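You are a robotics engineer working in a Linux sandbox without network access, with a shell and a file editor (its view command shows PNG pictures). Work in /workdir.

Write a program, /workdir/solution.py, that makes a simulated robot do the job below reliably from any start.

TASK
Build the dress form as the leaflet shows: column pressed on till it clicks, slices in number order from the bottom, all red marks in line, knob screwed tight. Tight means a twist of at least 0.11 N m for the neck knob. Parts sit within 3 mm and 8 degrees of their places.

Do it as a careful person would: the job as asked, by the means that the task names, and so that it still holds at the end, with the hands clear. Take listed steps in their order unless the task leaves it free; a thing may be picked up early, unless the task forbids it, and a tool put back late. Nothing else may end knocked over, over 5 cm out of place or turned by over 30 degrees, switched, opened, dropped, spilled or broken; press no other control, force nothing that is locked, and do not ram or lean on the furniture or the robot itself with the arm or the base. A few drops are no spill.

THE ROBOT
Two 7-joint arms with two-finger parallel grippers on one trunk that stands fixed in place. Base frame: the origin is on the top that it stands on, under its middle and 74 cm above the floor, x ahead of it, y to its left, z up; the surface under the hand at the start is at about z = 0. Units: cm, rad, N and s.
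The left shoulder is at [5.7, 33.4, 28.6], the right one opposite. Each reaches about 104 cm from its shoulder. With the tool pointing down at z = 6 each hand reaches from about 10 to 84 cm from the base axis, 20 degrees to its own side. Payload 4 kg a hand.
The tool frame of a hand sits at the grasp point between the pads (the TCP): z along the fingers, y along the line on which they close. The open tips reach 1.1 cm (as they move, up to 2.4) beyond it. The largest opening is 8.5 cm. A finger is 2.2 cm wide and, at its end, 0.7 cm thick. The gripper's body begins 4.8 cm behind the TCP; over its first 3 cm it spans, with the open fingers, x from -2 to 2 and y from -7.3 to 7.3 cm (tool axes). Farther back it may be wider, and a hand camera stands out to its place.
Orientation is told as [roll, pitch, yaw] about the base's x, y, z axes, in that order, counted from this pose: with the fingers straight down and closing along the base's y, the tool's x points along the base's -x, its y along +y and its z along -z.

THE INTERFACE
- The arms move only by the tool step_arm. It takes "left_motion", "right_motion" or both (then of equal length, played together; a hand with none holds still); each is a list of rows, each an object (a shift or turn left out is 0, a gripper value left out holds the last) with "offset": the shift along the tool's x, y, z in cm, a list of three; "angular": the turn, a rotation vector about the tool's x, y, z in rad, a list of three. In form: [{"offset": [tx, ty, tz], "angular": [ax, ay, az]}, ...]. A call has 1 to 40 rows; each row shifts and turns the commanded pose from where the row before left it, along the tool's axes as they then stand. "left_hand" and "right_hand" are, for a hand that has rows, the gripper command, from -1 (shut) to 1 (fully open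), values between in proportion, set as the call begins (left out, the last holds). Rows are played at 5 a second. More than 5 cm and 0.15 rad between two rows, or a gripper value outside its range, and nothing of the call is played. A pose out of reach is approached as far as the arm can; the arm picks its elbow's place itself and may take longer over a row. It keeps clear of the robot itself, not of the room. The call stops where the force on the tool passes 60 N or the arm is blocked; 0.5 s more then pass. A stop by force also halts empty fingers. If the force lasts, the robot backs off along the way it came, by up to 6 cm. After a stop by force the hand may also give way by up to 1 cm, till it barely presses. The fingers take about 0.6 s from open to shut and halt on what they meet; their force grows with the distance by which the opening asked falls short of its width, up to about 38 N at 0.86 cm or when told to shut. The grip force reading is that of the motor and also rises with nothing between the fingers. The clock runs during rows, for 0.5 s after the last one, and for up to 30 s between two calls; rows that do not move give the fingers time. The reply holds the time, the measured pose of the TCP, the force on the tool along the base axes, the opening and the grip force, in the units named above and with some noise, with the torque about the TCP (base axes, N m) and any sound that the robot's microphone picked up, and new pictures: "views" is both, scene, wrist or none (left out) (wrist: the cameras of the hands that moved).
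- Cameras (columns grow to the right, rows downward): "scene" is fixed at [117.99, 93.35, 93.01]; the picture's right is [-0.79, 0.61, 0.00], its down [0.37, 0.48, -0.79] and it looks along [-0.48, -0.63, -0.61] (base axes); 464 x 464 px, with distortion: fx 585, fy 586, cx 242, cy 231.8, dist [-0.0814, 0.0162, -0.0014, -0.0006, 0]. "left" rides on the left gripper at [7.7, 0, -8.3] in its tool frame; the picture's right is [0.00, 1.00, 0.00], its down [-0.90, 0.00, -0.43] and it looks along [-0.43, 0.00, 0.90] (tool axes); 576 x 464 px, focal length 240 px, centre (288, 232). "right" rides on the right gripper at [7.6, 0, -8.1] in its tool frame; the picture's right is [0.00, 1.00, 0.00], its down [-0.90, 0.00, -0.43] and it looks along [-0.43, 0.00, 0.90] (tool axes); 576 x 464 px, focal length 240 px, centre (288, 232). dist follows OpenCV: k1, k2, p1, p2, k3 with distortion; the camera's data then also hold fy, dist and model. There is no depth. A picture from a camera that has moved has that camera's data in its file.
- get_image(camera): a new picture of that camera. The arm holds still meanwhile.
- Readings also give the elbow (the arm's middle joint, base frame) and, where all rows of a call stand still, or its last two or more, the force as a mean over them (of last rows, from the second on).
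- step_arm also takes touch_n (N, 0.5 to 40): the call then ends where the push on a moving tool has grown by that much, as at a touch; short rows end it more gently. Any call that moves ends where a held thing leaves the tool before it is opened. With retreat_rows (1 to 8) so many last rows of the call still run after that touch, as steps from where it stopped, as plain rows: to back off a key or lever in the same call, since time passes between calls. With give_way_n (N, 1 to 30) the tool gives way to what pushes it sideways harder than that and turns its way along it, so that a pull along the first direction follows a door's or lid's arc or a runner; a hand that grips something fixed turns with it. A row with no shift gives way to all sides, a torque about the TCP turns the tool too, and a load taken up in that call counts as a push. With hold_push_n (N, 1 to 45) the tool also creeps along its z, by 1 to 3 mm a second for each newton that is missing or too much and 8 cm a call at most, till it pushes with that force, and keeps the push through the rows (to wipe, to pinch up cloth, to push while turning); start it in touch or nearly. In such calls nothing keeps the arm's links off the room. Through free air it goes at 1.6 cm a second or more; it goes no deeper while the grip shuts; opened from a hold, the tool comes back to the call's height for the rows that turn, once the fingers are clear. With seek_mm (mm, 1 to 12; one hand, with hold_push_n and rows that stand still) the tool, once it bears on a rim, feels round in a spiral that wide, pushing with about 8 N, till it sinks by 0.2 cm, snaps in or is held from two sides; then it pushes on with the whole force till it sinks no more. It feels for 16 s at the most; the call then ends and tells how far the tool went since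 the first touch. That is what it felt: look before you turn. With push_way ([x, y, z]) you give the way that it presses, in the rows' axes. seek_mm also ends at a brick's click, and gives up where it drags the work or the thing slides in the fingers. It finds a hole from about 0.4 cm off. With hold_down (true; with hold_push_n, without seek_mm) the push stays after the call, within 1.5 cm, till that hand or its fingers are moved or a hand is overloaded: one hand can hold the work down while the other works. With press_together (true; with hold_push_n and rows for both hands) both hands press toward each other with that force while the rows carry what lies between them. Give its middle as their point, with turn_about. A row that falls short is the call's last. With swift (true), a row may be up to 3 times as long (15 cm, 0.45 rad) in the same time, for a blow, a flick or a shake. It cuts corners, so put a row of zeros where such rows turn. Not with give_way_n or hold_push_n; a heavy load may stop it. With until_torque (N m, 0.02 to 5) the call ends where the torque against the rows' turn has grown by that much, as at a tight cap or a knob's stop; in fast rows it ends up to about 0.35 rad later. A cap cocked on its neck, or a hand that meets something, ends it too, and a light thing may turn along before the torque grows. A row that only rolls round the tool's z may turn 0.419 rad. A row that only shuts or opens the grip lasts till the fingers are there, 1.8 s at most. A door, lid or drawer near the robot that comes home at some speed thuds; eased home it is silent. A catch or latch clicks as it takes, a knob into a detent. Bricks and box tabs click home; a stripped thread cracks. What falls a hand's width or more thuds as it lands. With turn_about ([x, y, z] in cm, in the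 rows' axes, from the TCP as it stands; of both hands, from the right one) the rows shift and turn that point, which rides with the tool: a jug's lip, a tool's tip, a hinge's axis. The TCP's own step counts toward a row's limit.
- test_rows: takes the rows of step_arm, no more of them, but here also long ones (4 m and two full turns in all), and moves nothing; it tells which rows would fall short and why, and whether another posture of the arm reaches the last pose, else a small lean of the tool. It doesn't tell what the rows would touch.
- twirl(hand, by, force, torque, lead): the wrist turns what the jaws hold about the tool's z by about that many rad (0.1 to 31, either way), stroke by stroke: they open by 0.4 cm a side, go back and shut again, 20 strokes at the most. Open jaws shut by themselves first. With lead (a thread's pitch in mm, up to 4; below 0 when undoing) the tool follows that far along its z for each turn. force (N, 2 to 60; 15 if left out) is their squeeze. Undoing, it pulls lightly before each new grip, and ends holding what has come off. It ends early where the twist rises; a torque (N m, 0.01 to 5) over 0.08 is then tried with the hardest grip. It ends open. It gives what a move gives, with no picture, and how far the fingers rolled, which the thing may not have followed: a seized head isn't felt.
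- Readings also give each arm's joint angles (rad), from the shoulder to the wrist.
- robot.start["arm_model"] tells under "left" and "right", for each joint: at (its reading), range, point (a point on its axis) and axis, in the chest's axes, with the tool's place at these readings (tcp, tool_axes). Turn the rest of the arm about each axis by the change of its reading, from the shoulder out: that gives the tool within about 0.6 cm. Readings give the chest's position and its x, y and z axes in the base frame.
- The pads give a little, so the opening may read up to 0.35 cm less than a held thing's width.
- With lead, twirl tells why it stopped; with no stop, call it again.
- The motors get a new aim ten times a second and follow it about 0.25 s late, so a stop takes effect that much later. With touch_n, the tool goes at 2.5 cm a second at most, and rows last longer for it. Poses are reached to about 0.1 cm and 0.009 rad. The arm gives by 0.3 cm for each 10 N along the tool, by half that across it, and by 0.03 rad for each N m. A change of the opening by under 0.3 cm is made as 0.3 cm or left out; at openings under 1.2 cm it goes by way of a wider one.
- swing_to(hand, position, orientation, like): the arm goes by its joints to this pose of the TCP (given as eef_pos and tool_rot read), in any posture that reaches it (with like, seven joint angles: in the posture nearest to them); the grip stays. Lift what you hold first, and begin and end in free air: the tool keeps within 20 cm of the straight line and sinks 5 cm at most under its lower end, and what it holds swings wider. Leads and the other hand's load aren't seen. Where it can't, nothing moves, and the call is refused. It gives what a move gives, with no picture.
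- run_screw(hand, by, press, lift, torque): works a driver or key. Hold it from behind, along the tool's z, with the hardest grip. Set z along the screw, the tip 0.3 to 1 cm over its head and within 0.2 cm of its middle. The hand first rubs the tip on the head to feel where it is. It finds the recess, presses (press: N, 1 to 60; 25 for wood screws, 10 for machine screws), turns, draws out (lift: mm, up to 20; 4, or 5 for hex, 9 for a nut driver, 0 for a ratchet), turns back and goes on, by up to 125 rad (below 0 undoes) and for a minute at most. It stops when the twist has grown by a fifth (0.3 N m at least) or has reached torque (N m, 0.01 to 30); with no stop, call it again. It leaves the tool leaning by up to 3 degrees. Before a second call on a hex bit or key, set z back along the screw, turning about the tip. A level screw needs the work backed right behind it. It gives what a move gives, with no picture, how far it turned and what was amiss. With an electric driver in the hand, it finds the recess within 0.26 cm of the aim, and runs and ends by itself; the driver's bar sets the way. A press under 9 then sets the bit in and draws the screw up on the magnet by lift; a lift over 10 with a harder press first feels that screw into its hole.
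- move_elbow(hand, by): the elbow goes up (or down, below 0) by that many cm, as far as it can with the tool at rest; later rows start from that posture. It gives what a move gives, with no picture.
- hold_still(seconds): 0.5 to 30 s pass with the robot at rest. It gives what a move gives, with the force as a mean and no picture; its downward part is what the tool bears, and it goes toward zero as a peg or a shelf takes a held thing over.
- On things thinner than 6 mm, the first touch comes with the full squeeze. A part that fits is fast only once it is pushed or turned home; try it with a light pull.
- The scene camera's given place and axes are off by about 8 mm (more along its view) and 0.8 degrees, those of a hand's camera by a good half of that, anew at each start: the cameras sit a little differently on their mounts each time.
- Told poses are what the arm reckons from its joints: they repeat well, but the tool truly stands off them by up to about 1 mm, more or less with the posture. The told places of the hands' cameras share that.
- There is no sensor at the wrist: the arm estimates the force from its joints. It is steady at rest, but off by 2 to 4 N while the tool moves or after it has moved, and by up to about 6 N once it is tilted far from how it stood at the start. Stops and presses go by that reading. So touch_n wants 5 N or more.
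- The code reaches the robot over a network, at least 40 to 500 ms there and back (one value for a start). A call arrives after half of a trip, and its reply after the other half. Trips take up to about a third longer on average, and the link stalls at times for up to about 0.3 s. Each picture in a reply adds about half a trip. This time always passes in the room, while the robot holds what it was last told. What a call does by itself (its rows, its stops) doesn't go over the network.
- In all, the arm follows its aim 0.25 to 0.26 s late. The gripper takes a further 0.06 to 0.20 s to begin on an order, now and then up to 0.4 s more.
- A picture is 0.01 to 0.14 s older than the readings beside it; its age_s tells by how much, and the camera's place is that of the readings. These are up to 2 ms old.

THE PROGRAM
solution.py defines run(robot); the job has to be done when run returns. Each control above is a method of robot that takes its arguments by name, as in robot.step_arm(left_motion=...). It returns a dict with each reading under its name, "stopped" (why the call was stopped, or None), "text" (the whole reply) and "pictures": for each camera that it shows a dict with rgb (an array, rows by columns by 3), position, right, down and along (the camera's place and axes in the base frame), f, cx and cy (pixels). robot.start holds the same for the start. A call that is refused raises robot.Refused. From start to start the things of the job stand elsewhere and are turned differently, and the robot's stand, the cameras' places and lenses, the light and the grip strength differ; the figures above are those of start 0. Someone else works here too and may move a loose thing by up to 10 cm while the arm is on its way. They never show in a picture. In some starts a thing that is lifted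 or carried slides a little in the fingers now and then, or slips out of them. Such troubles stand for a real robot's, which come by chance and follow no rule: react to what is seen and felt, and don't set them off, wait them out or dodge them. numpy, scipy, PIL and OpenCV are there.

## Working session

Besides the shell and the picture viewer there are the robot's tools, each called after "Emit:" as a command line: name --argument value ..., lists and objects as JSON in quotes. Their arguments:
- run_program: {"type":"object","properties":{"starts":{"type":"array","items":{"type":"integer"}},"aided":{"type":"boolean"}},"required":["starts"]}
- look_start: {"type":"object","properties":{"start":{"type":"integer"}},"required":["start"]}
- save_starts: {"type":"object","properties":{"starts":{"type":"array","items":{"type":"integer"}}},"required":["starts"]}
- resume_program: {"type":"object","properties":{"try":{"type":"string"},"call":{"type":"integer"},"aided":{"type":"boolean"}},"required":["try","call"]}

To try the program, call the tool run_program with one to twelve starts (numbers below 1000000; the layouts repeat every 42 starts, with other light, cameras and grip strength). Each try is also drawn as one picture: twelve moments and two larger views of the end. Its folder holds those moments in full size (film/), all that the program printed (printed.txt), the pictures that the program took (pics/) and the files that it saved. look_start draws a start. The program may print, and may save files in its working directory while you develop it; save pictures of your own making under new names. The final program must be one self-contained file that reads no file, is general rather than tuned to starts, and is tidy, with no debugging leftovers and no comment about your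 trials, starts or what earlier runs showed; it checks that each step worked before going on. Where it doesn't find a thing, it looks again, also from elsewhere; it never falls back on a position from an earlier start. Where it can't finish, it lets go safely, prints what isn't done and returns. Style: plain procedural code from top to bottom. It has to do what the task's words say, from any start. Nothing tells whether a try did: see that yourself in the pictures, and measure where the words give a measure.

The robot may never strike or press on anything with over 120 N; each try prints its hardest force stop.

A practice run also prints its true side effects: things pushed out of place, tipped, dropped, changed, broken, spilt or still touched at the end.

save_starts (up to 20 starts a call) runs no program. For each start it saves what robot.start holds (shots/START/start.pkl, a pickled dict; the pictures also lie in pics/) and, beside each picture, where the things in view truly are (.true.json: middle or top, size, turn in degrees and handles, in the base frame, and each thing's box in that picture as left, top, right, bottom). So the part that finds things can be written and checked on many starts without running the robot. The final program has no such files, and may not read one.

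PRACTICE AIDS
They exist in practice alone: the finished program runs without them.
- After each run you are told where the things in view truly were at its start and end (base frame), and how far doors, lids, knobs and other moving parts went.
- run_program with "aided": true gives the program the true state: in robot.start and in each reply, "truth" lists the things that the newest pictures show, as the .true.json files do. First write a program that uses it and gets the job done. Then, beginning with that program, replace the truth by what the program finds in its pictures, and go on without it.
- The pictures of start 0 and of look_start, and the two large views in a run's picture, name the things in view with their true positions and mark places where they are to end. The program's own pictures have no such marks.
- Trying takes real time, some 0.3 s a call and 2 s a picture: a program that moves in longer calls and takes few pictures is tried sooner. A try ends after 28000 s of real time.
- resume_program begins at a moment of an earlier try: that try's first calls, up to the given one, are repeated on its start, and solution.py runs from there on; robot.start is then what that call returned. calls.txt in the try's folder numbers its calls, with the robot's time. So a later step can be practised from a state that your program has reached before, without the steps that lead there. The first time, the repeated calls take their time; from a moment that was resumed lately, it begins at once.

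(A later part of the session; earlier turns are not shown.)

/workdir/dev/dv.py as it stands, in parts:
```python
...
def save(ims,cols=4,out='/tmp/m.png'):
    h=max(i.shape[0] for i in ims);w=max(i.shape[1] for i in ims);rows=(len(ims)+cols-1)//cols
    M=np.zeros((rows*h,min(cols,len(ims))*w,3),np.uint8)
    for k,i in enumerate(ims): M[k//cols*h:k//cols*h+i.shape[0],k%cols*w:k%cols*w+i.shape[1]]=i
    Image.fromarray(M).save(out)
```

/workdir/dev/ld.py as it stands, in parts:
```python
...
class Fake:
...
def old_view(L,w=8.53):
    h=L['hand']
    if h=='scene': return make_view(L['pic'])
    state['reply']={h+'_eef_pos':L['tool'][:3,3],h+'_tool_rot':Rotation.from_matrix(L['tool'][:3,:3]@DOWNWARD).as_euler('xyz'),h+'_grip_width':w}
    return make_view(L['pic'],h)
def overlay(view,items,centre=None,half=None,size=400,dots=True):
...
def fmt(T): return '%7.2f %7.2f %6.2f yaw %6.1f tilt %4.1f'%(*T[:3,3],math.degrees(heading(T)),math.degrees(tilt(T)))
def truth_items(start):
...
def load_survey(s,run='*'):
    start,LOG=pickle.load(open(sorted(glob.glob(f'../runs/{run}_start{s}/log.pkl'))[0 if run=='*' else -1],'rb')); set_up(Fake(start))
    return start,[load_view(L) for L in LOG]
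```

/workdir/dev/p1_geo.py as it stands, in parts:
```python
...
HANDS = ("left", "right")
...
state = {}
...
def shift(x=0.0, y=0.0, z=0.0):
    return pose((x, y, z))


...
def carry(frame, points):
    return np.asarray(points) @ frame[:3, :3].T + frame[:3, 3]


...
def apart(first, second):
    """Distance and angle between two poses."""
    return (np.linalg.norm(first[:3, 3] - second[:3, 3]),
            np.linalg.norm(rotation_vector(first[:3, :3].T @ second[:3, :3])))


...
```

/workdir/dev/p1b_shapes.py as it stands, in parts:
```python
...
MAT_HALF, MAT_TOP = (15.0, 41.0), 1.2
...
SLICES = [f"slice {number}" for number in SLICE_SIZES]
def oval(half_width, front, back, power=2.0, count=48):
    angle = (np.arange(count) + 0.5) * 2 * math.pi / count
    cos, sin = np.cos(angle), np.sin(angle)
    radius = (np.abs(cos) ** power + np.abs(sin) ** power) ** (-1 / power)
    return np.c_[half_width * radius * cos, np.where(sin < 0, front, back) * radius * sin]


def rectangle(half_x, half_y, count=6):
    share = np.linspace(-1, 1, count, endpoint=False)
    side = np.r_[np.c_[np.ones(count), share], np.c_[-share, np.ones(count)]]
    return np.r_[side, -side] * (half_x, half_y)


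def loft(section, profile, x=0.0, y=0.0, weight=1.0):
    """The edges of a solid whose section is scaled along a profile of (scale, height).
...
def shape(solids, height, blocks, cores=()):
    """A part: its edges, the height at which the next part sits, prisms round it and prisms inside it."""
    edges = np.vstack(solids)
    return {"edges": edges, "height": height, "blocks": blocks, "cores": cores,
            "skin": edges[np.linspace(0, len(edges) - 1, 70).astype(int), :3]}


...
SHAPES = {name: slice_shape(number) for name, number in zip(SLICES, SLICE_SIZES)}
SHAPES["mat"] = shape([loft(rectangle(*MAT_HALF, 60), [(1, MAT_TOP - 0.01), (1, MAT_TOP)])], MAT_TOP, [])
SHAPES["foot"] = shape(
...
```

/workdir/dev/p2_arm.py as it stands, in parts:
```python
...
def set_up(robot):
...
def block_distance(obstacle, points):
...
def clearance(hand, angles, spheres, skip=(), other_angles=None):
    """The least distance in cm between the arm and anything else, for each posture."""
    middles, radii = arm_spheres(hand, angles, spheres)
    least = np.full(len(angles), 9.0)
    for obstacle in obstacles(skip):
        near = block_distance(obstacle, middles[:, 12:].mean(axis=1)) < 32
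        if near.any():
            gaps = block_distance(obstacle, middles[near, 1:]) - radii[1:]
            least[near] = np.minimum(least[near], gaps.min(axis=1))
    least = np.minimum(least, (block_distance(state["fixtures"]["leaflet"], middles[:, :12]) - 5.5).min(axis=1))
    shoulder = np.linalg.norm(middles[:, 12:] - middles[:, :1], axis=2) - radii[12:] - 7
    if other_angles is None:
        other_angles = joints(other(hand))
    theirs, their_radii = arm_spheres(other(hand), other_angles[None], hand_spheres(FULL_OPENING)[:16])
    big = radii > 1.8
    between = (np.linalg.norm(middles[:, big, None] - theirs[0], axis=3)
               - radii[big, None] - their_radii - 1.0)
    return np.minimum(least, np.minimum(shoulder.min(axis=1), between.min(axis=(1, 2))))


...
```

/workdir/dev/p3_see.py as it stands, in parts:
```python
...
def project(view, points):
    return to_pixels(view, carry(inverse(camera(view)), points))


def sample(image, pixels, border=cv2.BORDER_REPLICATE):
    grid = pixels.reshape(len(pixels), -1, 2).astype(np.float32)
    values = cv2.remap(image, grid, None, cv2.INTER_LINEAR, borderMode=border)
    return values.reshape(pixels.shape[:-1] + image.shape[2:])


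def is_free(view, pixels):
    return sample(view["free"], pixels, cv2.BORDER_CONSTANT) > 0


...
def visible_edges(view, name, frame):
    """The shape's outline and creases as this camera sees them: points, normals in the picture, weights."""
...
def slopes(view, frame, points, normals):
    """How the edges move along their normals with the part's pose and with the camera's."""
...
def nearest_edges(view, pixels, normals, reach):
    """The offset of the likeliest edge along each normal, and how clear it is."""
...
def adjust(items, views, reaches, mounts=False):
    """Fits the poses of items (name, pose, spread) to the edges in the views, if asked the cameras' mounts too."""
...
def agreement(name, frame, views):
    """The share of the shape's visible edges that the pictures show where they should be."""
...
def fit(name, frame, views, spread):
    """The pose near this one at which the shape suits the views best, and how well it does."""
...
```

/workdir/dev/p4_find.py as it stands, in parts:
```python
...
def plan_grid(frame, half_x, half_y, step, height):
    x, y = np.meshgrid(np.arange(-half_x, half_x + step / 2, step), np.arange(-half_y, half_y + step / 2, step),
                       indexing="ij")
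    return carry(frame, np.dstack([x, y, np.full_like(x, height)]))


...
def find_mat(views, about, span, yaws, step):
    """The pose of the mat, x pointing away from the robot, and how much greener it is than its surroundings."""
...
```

View /tmp/m.png

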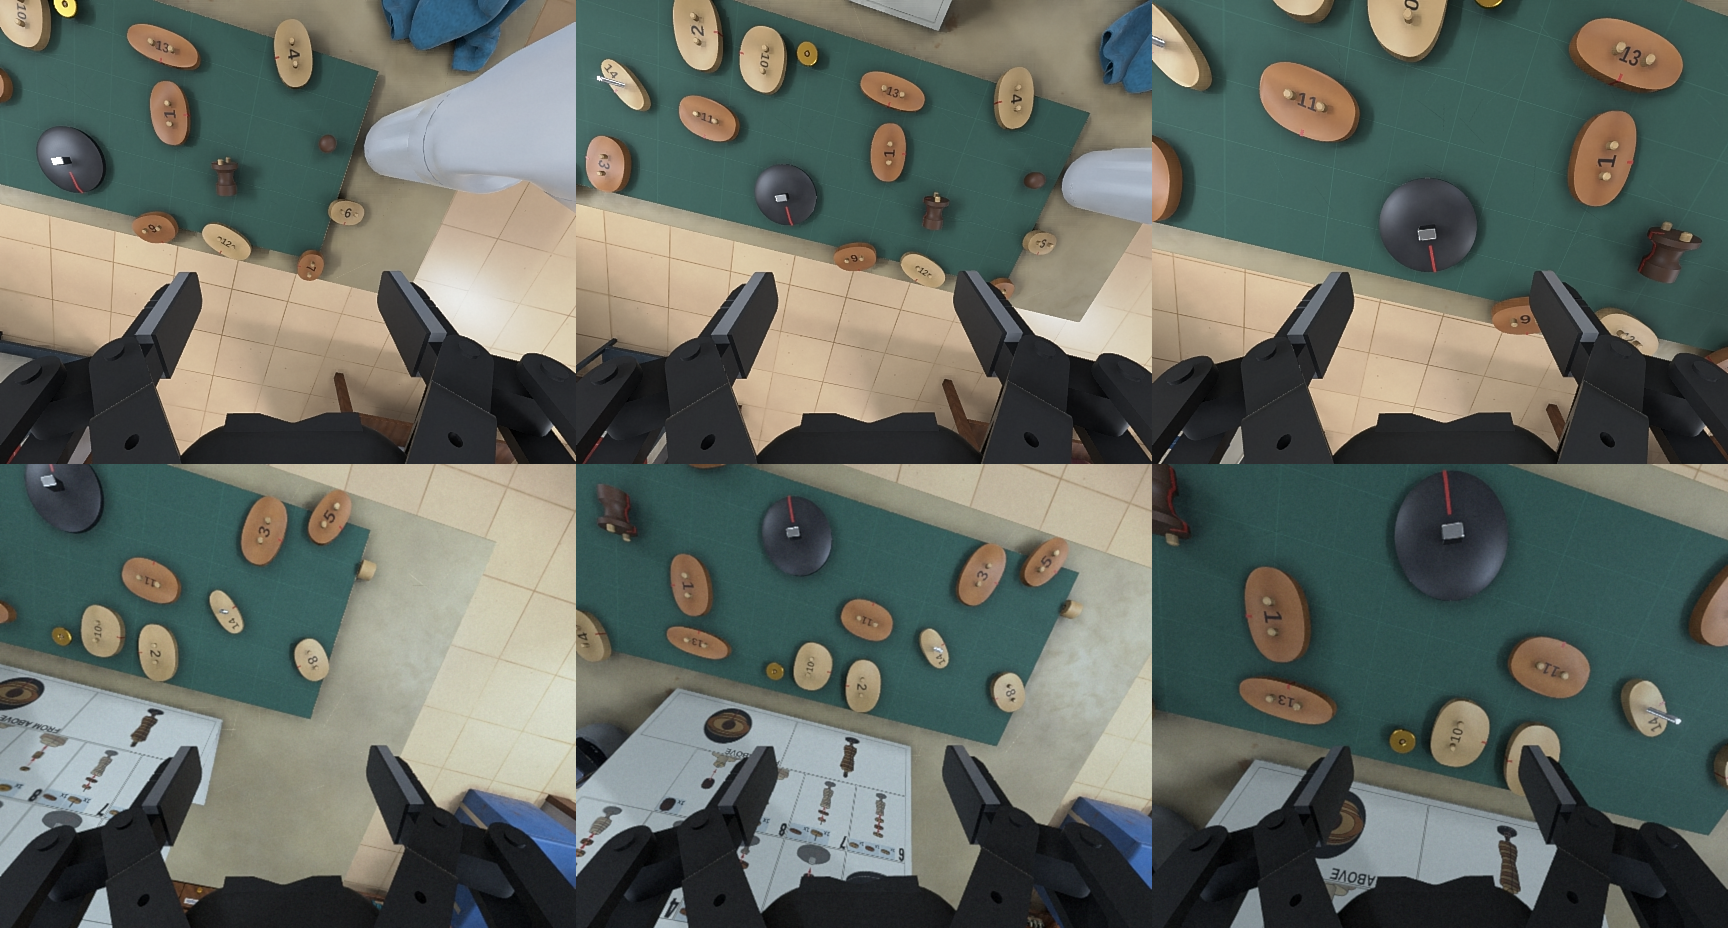

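```bash
cd /workdir/dev; cat > t14.py <<'EOF'
exec(open('ld.py').read())
start,LOG=pickle.load(open('../runs/006_start14/log.pkl','rb'))
set_up(Fake(start))
c=pickle.load(open('/tmp/cal14b.pkl','rb')); print(type(c),len(c))
state['mount'],fr=c[:2]
V=[old_view(L) for L in LOG[1:]]
ims=[];P={}
res=0.02
u,vv=np.meshgrid(np.arange(-3.2,2.4,res),np.arange(1.2,-1.2,-res))
for k in range(14):
    vs=V[10+2*k:12+2*k]
    F,s=fit(SLICES[k],fr[k],vs,[.1,.1,.05,.01,.01,.02])
    ps=[]
    for v in vs:
        F1=adjust([(SLICES[k],F,np.array([.05,.05,.01,.002,.002,.01]))],[v],(.1,.05))[0]
        ps.append(sample(v['picture']['rgb'].astype(np.float32),project(v,carry(F1,np.dstack([u,vv,0*u+1.2])))))
    P[k+1]=ps
    ims+=[p.astype(np.uint8) for p in ps]
pickle.dump((u,vv,P),open('/tmp/dig.pkl','wb'))
save(ims,6)
EOF
python3 t14.py; fc-list | grep -i -E "bold" | head; python3 -c "import matplotlib; print(matplotlib.get_data_path())"
```

```text
<class 'tuple'> 2bash: fc-list: command not found
Traceback (most recent call last):
  File "<string>", line 1, in <module>
    import matplotlib; print(matplotlib.get_data_path())
    ^^^^^^^^^^^^^^^^^
ModuleNotFoundError: No module named 'matplotlib'
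```

View /tmp/m.png

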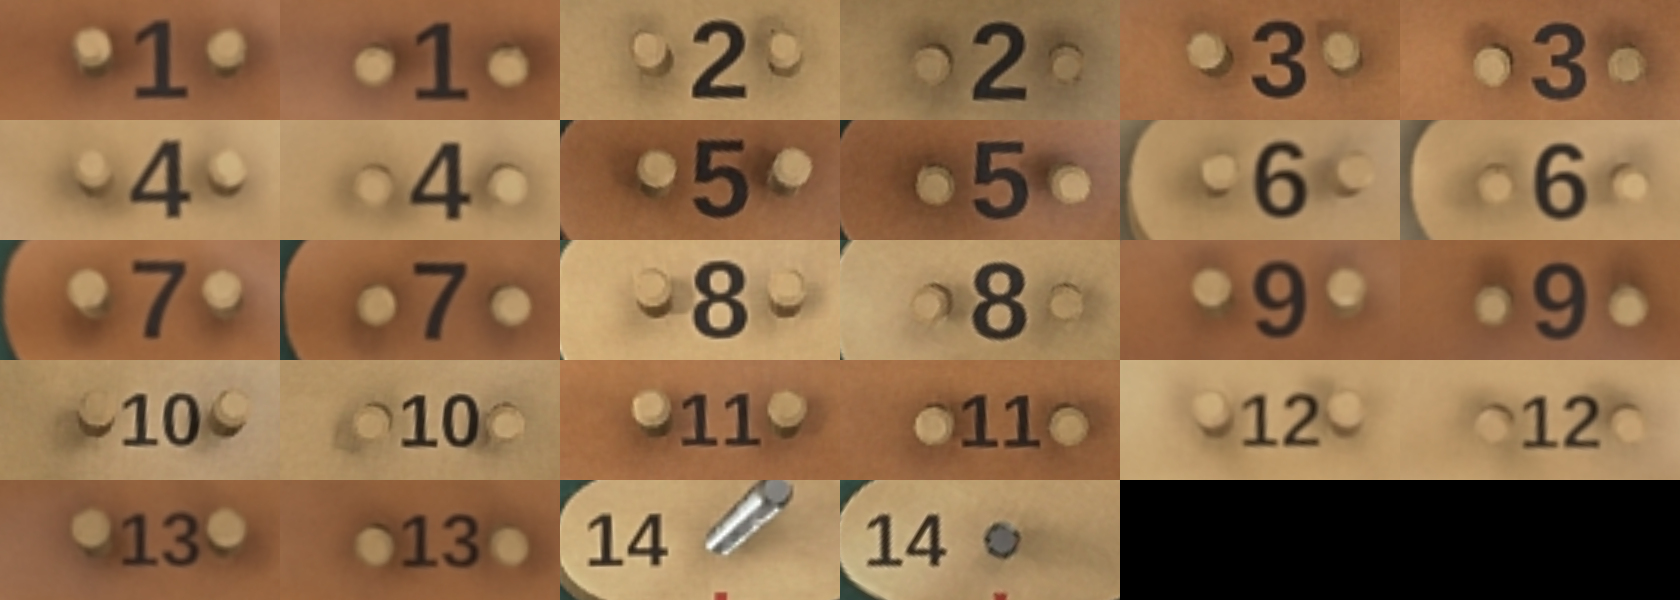

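```bash
cd /workdir/dev; cat > t15.py <<'EOF'
import pickle,numpy as np,cv2
u,v,P=pickle.load(open('/tmp/dig.pkl','rb'))
rows=['']*12
for d in range(10):
    n,sc,x0=(d,1,0) if d else (10,0.7,0.42)
    acc=0
    for p in P[n]:
        r=p[...,0]; 
        a,b=np.meshgrid((np.arange(100)+.5)*0.012-0.6,0.765-(np.arange(120)+.5)*1.53/120)
        im=cv2.remap(r,((x0+a*sc+3.2)/0.02).astype(np.float32),((1.2-b*sc)/0.02).astype(np.float32),cv2.INTER_LINEAR)
        lo,hi=np.percentile(im,8),np.percentile(im,80)
        acc=acc+np.clip((hi-im)/(hi-lo),0,1)/2
    g=cv2.resize(acc,(10,12),interpolation=cv2.INTER_AREA)
    for i in range(12): rows[i]+=''.join('#' if x>0.66 else '+' if x>0.36 else '.' for x in g[i])+' '
print('\n'.join(r.rstrip() for r in rows))
EOF
python3 t15.py
cat > t16.py <<'EOF'
exec(open('ld.py').read())
ST=[0,1,2,4,5,9,12,13,15,16,18,19]
out={}
for s in ST:
    start,V=load_survey(s,'008'); T=truth_items(start); t0=time.time()
    H=[v for v in V if v['hand']]
    mat,sc=find_mat(V[:1],shift(50,0,0),35,np.arange(-1.57,1.57,0.05),1.0)
    mat,sc=find_mat(H,mat,4,np.arange(-.05,.051,0.01),0.3)
    foot=shift(.2,-.2)@T['foot'][0]
    mat,foot=adjust([('mat',mat,np.array([.5,.5,1e-3,1e-5,1e-5,.02])),('foot',foot,np.array([.5,.5,1e-3,1e-4,1e-4,.1]))],H,(0.8,0.8,0.5,0.3,0.2,0.1,0.05),mounts=True)
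    m0={h:state['mount'][h].copy() for h in HANDS}
    items=[(n,T[n][0],np.array([.2,.2,.01,.003,.003,.03])) for n in SLICES if T[n][1]==0]
    fr=adjust([('mat',mat,np.array([.5,.5,1e-3,1e-5,1e-5,.02])),('foot',foot,np.array([.5,.5,1e-3,1e-4,1e-4,.1]))]+items,H,(0.3,0.2,0.1,0.05),mounts=True)
    print(s,fmt(mat),round(agreement('mat',mat,H),2),round(agreement('foot',foot,H),2),[np.round(apart(m0[h],state['mount'][h]),4) for h in HANDS],[np.round(apart(np.eye(4),state['mount'][h]),3) for h in HANDS],np.mean([f[:3,3]-i[1][:3,3] for f,i in zip(fr[2:],items)],0).round(2),round(time.time()-t0,1))
    out[s]=(dict(state['mount']),fr[0],fr[1],{i[0]:f for f,i in zip(fr[2:],items)})
pickle.dump(out,open('/tmp/cal008.pkl','wb'))
EOF
python3 t16.py
```

```text
...+##+... ...+##+... ..+####+.. ..+####+.. .....+##.. .########. ...+###... +########. ..+####+.. ..+###+...
..##++##.. ..####+... .###+###+. .#######+. ....+###.. .###+++++. ..###+##.. .########. .###++##+. .+##+###..
.+#+..+#+. .#++##+... .##...+##. .##...###. ....#+##.. .##....... .+#+...+.. ......+#+. .##...+##. .##...+#+.
.##....##. .+..##+... ......+##. ......+##. ...##.##.. .##....... .##....... ......##.. .##...+##. +##....##.
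.##....##. ....##+... ......###. ......##+. ..+#..##.. .##+####+. .##..++... .....##+.. .+#+..##+. +##....##.
.##....##+ ....##+... .....###.. ...+###+.. ..#+..##.. .########. .##+####+. ....+##... ..+####+.. .##+..+##.
.##....##+ ....##+... ....###... ....####.. .##...##+. .++...+##+ .##+..+##. ....##+... .+##++##+. .+#######.
.##...+##+ ....##+... ...###.... ......+##. +#+...##+. .......##+ .##....##+ ...+##.... +##....##. ...++..##.
.##...+##+ ....##+... ..##+..... .+.....##. ########## .......##+ .##....##+ ...##+.... +##....##. .......##.
.+#+..###. ....##+... .##+...... +##...+##. ++++++##++ +##...+##. .+#+...##. ...##..... +##....##. .+#...##+.
..######.. .+++###++. +########. .#######+. ......##.. .#######+. ..##++##+. ..+##..... .###++###. .+######..
...+##+... .########. +########. ..+####+.. ......+#.. ..+###+... ...+###+.. ..+##..... ..+####+.. ..+###+...
0   48.89    7.25  -0.00 yaw    0.0 tilt  0.0 0.14 0.74 [array([0., 0.]), array([0.33 , 0.001])] [array([0., 0.]), array([1.221, 0.011])] [-0.06  0.21  0.  ] 0.6
1   43.82    4.27  -0.00 yaw   44.9 tilt  0.0 0.5 0.73 [array([0.102, 0.001]), array([0.136, 0.003])] [array([0.451, 0.006]), array([0.478, 0.018])] [0.01 0.01 0.  ] 0.9
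2   43.76    4.29  -0.00 yaw   44.8 tilt  0.0 0.44 0.65 [array([0.119, 0.001]), array([0.146, 0.003])] [array([1.056, 0.005]), array([0.637, 0.009])] [-0.07  0.07  0.  ] 1.0
4   47.36    0.75  -0.00 yaw   44.9 tilt  0.0 0.46 0.8 [array([0.119, 0.001]), array([0.134, 0.001])] [array([0.965, 0.004]), array([1.107, 0.005])] [-0.02  0.08  0.  ] 1.1
5   54.07    2.00  -0.00 yaw    0.1 tilt  0.0 0.56 0.8 [array([0.099, 0.001]), array([0.09 , 0.001])] [array([0.904, 0.009]), array([1.225, 0.012])] [ 0.08 -0.01  0.  ] 1.0
9   43.76    4.23  -0.00 yaw   44.9 tilt  0.0 0.32 0.67 [array([0.18 , 0.002]), array([0.204, 0.002])] [array([0.586, 0.008]), array([0.628, 0.006])] [-0.05  0.01  0.  ] 1.0
12   47.41    0.70  -0.00 yaw   44.9 tilt  0.0 0.61 0.82 [array([0.065, 0.001]), array([0.099, 0.002])] [array([0.192, 0.004]), array([0.633, 0.006])] [0.03 0.02 0.  ] 1.0
13   48.95    7.03  -0.00 yaw   -0.0 tilt  0.0 0.55 0.77 [array([0.094, 0.001]), array([0.115, 0.001])] [array([0.341, 0.015]), array([0.289, 0.008])] [-0.03  0.03  0.  ] 1.0
15   54.07    1.47  -0.00 yaw   -0.3 tilt  0.0 0.54 0.65 [array([0.073, 0.001]), array([0.071, 0.001])] [array([0.626, 0.013]), array([0.627, 0.004])] [-0.04  0.05  0.  ] 0.9
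16   49.02    7.03  -0.00 yaw    0.1 tilt  0.0 0.08 0.6 [array([0.38 , 0.002]), array([0.351, 0.001])] [array([0.219, 0.012]), array([0.575, 0.01 ])] [0.04 0.02 0.  ] 1.3
18   47.50    0.78  -0.00 yaw   45.0 tilt  0.0 0.17 0.72 [array([0.253, 0.002]), array([0.3  , 0.002])] [array([0.638, 0.008]), array([0.23 , 0.006])] [0.08 0.07 0.  ] 0.8
19   49.08    7.04  -0.00 yaw   -0.0 tilt  0.0 0.34 0.85 [array([0., 0.]), array([0.165, 0.001])] [array([0., 0.]), array([0.603, 0.006])] [0.07 0.04 0.  ] 0.5
```

```bash
cd /workdir/dev; cat > t17.py <<'EOF'
exec(open('ld.py').read())
C=pickle.load(open('/tmp/cal008.pkl','rb'))
ims=[]
for s in (1,5,16,18):
    start,V=load_survey(s,'008'); H=[v for v in V if v['hand']]
    state['mount'],mat,foot,fr=C[s]
    items=[('foot',foot,np.array([.5,.5,1e-3,1e-4,1e-4,.1]))]+[(n,f,np.array([.2,.2,.01,.003,.003,.03])) for n,f in fr.items()]
    fr=adjust(items,H,(0.3,0.2,0.1,0.05),mounts=True)
    print(s,np.mean([agreement(i[0],f,H) for i,f in zip(items,fr)]))
    for v in H[:2]+H[5:7]:
        pts,n,w=visible_edges(v,'mat',mat); px,sl,_=slopes(v,mat,pts,n); off,cl=nearest_edges(v,px,n,4)
        o=[]
        for ax,sg in ((0,1),(0,-1),(1,1),(1,-1)):
            m=(np.abs(pts[:,ax]*sg-MAT_HALF[ax])<.01)&(cl>.5)
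            o.append(round(float(np.median(off[m]/sl[m,ax]*sg)),2) if m.sum()>10 else None)
        print('  ',v['hand'],o)
    for v,p in ((H[0],(15,30)),(H[0],(-15,30)),(H[0],(-15,41)),(H[5],(15,-41))):
        ims.append(overlay(v,[('mat',mat)],project(v,carry(mat,[*p,1.2])),30,300))
save(ims,4)
EOF
python3 t17.py
```

```text
1 0.8334084466729497
   left [-0.14, -0.05, -0.14, None]
   left [-0.08, -0.09, -0.19, None]
   right [-0.02, -0.24, None, -0.17]
   right [-0.11, -0.1, None, -0.16]
5 0.8305334913692158
   left [-0.12, -0.17, -0.18, None]
   left [-0.15, -0.03, -0.15, None]
   right [-0.16, -0.09, None, -0.15]
   right [-0.11, -0.1, None, -0.13]
16 0.6369389821098188
   left [-0.41, -0.05, 0.06, None]
   left [0.07, -0.02, -0.03, None]
   right [-0.36, -0.03, None, 0.06]
   right [-0.44, 0.03, None, 0.2]
18 0.8099821156067055
   left [-0.35, 0.02, -0.37, None]
   left [-0.36, -0.01, -0.52, None]
   right [-0.33, -0.01, None, 0.07]
   right [-0.33, -0.01, None, -0.02]
```

View /tmp/m.png

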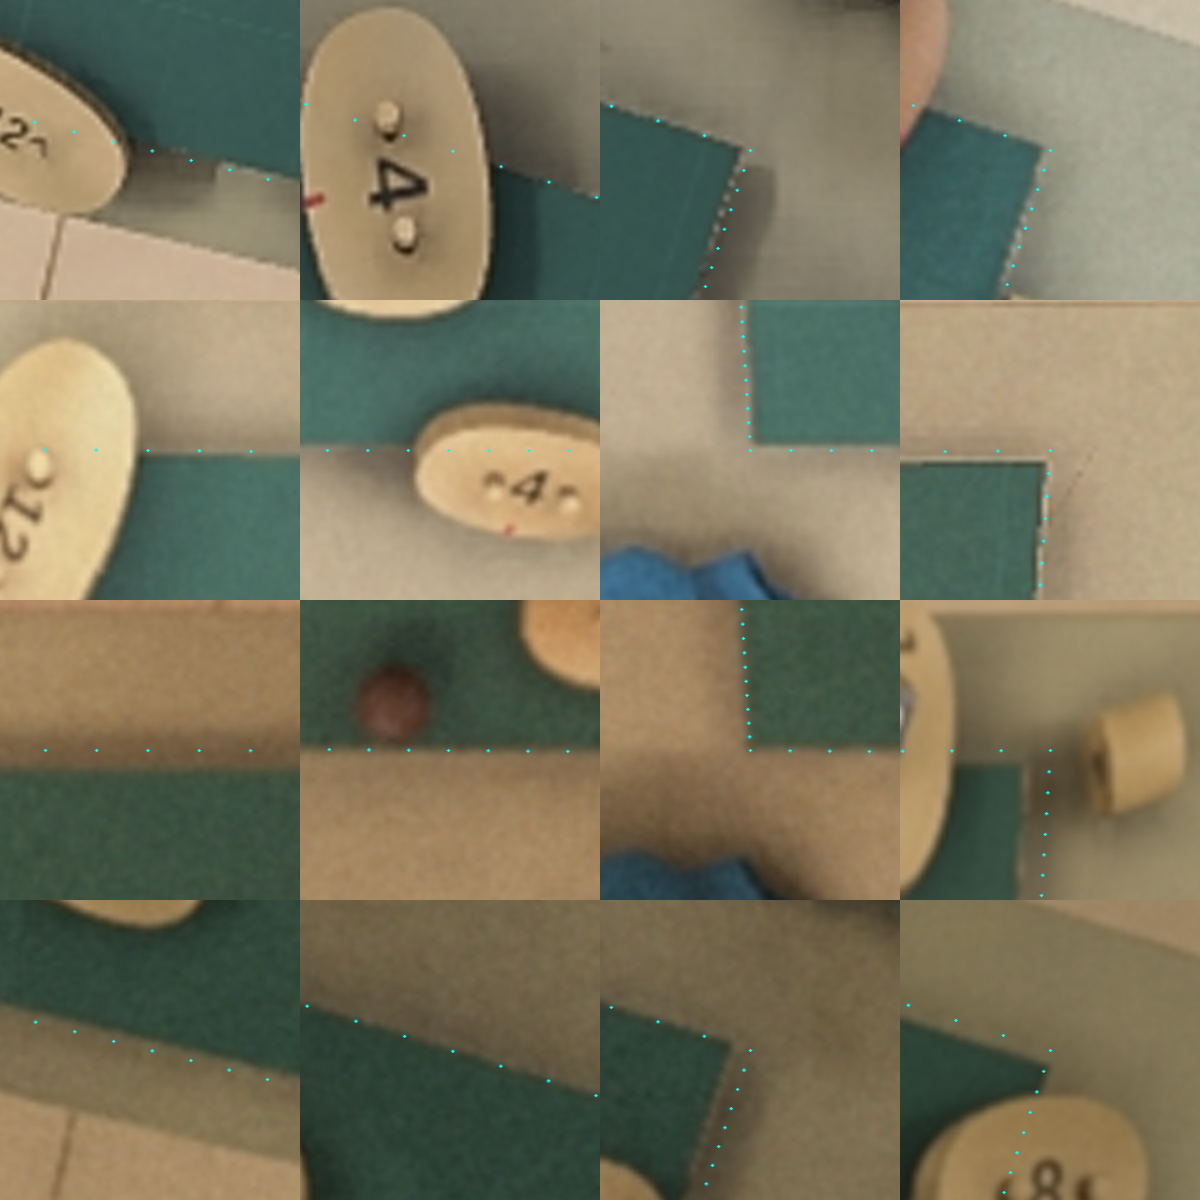

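```bash
cd /workdir/dev; python3 - <<'EOF'
s=open('p1b_shapes.py').read()
s=s.replace('''SHAPES["mat"] = shape([loft(rectangle(*MAT_HALF, 60), [(1, MAT_TOP - 0.01), (1, MAT_TOP)])], MAT_TOP, [])''','''SHAPES["mat"] = shape([loft(rectangle(14.82, 40.8, 60), [(1, MAT_TOP - 0.01), (1, MAT_TOP)], weight=0.5)], MAT_TOP, [])''')
open('p1b_shapes.py','w').write(s)
s=open('p2_arm.py').read()
s=s.replace("gaps = block_distance(obstacle, middles[near, 1:]) - radii[1:]","gaps = block_distance(obstacle, middles[near, 6:]) - radii[6:]")
open('p2_arm.py','w').write(s)
EOF
python3 t16.py
cat > t18.py <<'EOF'
exec(open('ld.py').read())
C=pickle.load(open('/tmp/cal008.pkl','rb'))
def chroma(c): l=np.log(c+4); return np.stack([l[...,0]-l[...,1],l[...,1]-l[...,2],l[...,1]],-1)
for s in C:
    start,V=load_survey(s,'008'); state['mount'],mat,foot,fr=C[s]
    for h in HANDS:
        H=[v for v in V if v['hand']==h]
        if not H: continue
        M=[];O=[];L=[];Tb=[]
        for v in H:
            def col(p):
                px=project(v,p); f=is_free(v,px); return chroma(sample(v['rgb'],px)[f]) 
            m=np.median(col(plan_grid(mat,14,40,1,1.2).reshape(-1,3)),0); M.append(m)
            t=col(carry(mat,[[x,y,0] for x in np.arange(-14,14.) for y in (-45,-44,44,45)]+[[17.5,y,0] for y in range(-40,40)]))
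            if len(t)>5: Tb.append(np.median(t,0)-m)
            for n,f in fr.items():
                c=col(carry(f,np.c_[oval(2.4,1.3,1.3,count=20),np.full(20,1.2)]))
                if len(c)>15: (O if int(n[6:])%2 else L).append(np.median(c,0)-m)
        print(s,h[0],'mat',np.mean(M,0).round(2),np.std(M,0).round(2),'tab',np.mean(Tb,0).round(2),'or',np.mean(O,0).round(2),np.std(O,0).round(2),'li',np.mean(L,0).round(2),np.std(L,0).round(2))
EOF
python3 t18.py
```

```text
0   48.90    7.26   0.00 yaw    0.1 tilt  0.0 0.78 0.76 [array([0., 0.]), array([0.07 , 0.001])] [array([0., 0.]), array([1.229, 0.012])] [-0.06  0.21  0.  ] 0.6
1   43.82    4.27   0.00 yaw   45.0 tilt  0.0 0.77 0.77 [array([0.037, 0.002]), array([0.006, 0.   ])] [array([0.519, 0.006]), array([0.397, 0.018])] [-0.01  0.03  0.  ] 0.9
2   43.76    4.29   0.00 yaw   44.9 tilt  0.0 0.62 0.65 [array([0.044, 0.002]), array([0.062, 0.003])] [array([0.961, 0.005]), array([0.689, 0.009])] [-0.08  0.07 -0.  ] 0.9
4   47.37    0.78   0.00 yaw   45.0 tilt  0.0 0.77 0.79 [array([0.075, 0.002]), array([0.076, 0.003])] [array([0.856, 0.004]), array([1.215, 0.005])] [-0.01  0.07  0.  ] 1.1
5   54.09    1.99   0.00 yaw    0.1 tilt  0.0 0.76 0.78 [array([0.034, 0.001]), array([0.018, 0.001])] [array([0.998, 0.009]), array([1.329, 0.012])] [ 0.08 -0.   -0.  ] 1.3
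9   43.78    4.26   0.00 yaw   45.0 tilt  0.0 0.66 0.67 [array([0.06 , 0.002]), array([0.045, 0.002])] [array([0.533, 0.008]), array([0.58 , 0.006])] [-0.04  0.02  0.  ] 1.2
12   47.41    0.73   0.00 yaw   44.9 tilt  0.0 0.68 0.8 [array([0.069, 0.002]), array([0.028, 0.001])] [array([0.214, 0.004]), array([0.693, 0.006])] [ 0.02  0.03 -0.  ] 1.2
13   49.00    7.03   0.00 yaw   -0.0 tilt  0.0 0.69 0.74 [array([0.05 , 0.001]), array([0.033, 0.001])] [array([0.385, 0.015]), array([0.322, 0.008])] [-0.01  0.04 -0.  ] 1.2
15   54.10    1.46   0.00 yaw   -0.3 tilt  0.0 0.64 0.65 [array([0.028, 0.001]), array([0.034, 0.001])] [array([0.729, 0.013]), array([0.59 , 0.004])] [-0.04  0.07 -0.  ] 1.1
16   49.02    7.00   0.00 yaw    0.1 tilt  0.0 0.67 0.6 [array([0.092, 0.001]), array([0.093, 0.001])] [array([0.198, 0.012]), array([0.597, 0.01 ])] [0.04 0.02 0.  ] 1.2
18   47.45    0.77   0.00 yaw   45.1 tilt  0.0 0.78 0.76 [array([0.042, 0.   ]), array([0.073, 0.001])] [array([0.633, 0.008]), array([0.224, 0.005])] [0.08 0.07 0.  ] 1.0
19   49.09    7.02   0.00 yaw    0.0 tilt  0.0 0.78 0.84 [array([0., 0.]), array([0.007, 0.001])] [array([0., 0.]), array([0.643, 0.006])] [ 0.08  0.04 -0.  ] 0.7
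0 r mat [-0.32  0.21  4.6 ] [0.01 0.   0.09] tab [0.42 0.09 0.52] or [0.68 0.26 0.24] [0.04 0.05 0.1 ] li [0.47 0.18 0.6 ] [0.04 0.03 0.1 ]
1 l mat [-0.38  0.07  4.56] [0.   0.   0.01] tab [0.44 0.11 0.43] or [0.69 0.24 0.25] [0.03 0.05 0.09] li [0.52 0.19 0.54] [0.02 0.04 0.09]
1 r mat [-0.44  0.03  4.48] [0.   0.   0.05] tab [0.44 0.09 0.52] or [0.72 0.27 0.21] [0.02 0.02 0.07] li [0.54 0.19 0.56] [0.02 0.03 0.06]
2 l mat [-0.4   0.09  4.53] [0.01 0.   0.04] tab [0.45 0.11 0.35] or [0.7  0.26 0.22] [0.02 0.04 0.06] li [0.52 0.19 0.53] [0.03 0.04 0.06]
2 r mat [-0.35  0.12  4.51] [0.01 0.   0.03] tab [0.44 0.09 0.43] or [0.7  0.26 0.21] [0.02 0.03 0.07] li [0.52 0.18 0.56] [0.02 0.03 0.02]
4 l mat [-0.28  0.21  4.46] [0.01 0.   0.06] tab [0.43 0.12 0.38] or [0.67 0.24 0.22] [0.04 0.06 0.1 ] li [0.5  0.2  0.54] [0.03 0.05 0.06]
4 r mat [-0.29  0.22  4.42] [0.01 0.   0.03] tab [0.46 0.12 0.39] or [0.69 0.26 0.22] [0.02 0.03 0.06] li [0.51 0.2  0.57] [0.02 0.03 0.04]
5 l mat [-0.33  0.1   4.64] [0.01 0.   0.05] tab [0.43 0.1  0.49] or [0.69 0.25 0.2 ] [0.02 0.03 0.05] li [0.44 0.16 0.57] [0.03 0.05 0.06]
5 r mat [-0.3   0.12  4.52] [0.01 0.   0.03] tab [0.43 0.09 0.52] or [0.7  0.26 0.21] [0.02 0.03 0.05] li [0.48 0.18 0.57] [0.04 0.03 0.07]
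9 l mat [-0.3   0.15  4.49] [0.   0.   0.06] tab [0.43 0.11 0.38] or [0.68 0.23 0.28] [0.02 0.04 0.17] li [0.52 0.21 0.5 ] [0.01 0.02 0.12]
9 r mat [-0.37  0.11  4.34] [0.01 0.   0.05] tab [0.44 0.1  0.46] or [0.7  0.25 0.23] [0.02 0.04 0.06] li [0.53 0.19 0.56] [0.01 0.02 0.02]
12 l mat [-0.29  0.15  4.49] [0.01 0.   0.05] tab [0.43 0.11 0.42] or [0.68 0.24 0.22] [0.04 0.06 0.09] li [0.51 0.21 0.49] [0.03 0.04 0.08]
12 r mat [-0.35  0.14  4.4 ] [0.01 0.   0.05] tab [0.44 0.09 0.5 ] or [0.71 0.27 0.2 ] [0.02 0.03 0.1 ] li [0.52 0.18 0.6 ] [0.04 0.05 0.11]
13 l mat [-0.41  0.1   4.47] [0.   0.   0.04] tab [0.44 0.1  0.5 ] or [0.7  0.23 0.24] [0.02 0.04 0.06] li [0.53 0.19 0.54] [0.01 0.04 0.07]
13 r mat [-0.39  0.11  4.51] [0.01 0.   0.04] tab [0.44 0.1  0.49] or [0.7  0.24 0.24] [0.03 0.04 0.06] li [0.52 0.18 0.55] [0.02 0.04 0.08]
15 l mat [-0.33  0.17  4.39] [0.   0.   0.05] tab [0.42 0.11 0.52] or [0.69 0.25 0.22] [0.02 0.03 0.08] li [0.51 0.18 0.58] [0.01 0.04 0.05]
15 r mat [-0.32  0.17  4.31] [0.   0.   0.04] tab [0.43 0.1  0.53] or [0.7  0.25 0.23] [0.02 0.04 0.07] li [0.52 0.18 0.59] [0.01 0.03 0.05]
16 l mat [-0.23  0.23  4.33] [0.   0.   0.04] tab [0.43 0.11 0.54] or [0.68 0.24 0.24] [0.02 0.04 0.06] li [0.51 0.2  0.52] [0.01 0.02 0.11]
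16 r mat [-0.33  0.18  4.36] [0.01 0.   0.02] tab [0.43 0.1  0.54] or [0.7  0.25 0.24] [0.02 0.04 0.05] li [0.52 0.2  0.52] [0.01 0.03 0.12]
18 l mat [-0.31  0.19  4.39] [0.   0.   0.04] tab [0.44 0.12 0.43] or [0.68 0.23 0.26] [0.04 0.06 0.08] li [0.51 0.21 0.53] [0.01 0.04 0.06]
18 r mat [-0.35  0.19  4.18] [0.01 0.   0.09] tab [0.44 0.1  0.53] or [0.72 0.27 0.24] [0.04 0.05 0.11] li [0.54 0.21 0.58] [0.01 0.04 0.07]
19 r mat [-0.25  0.18  4.63] [0.01 0.   0.06] tab [0.41 0.09 0.45] or [0.67 0.27 0.21] [0.03 0.03 0.04] li [0.42 0.18 0.55] [0.05 0.04 0.08]
```

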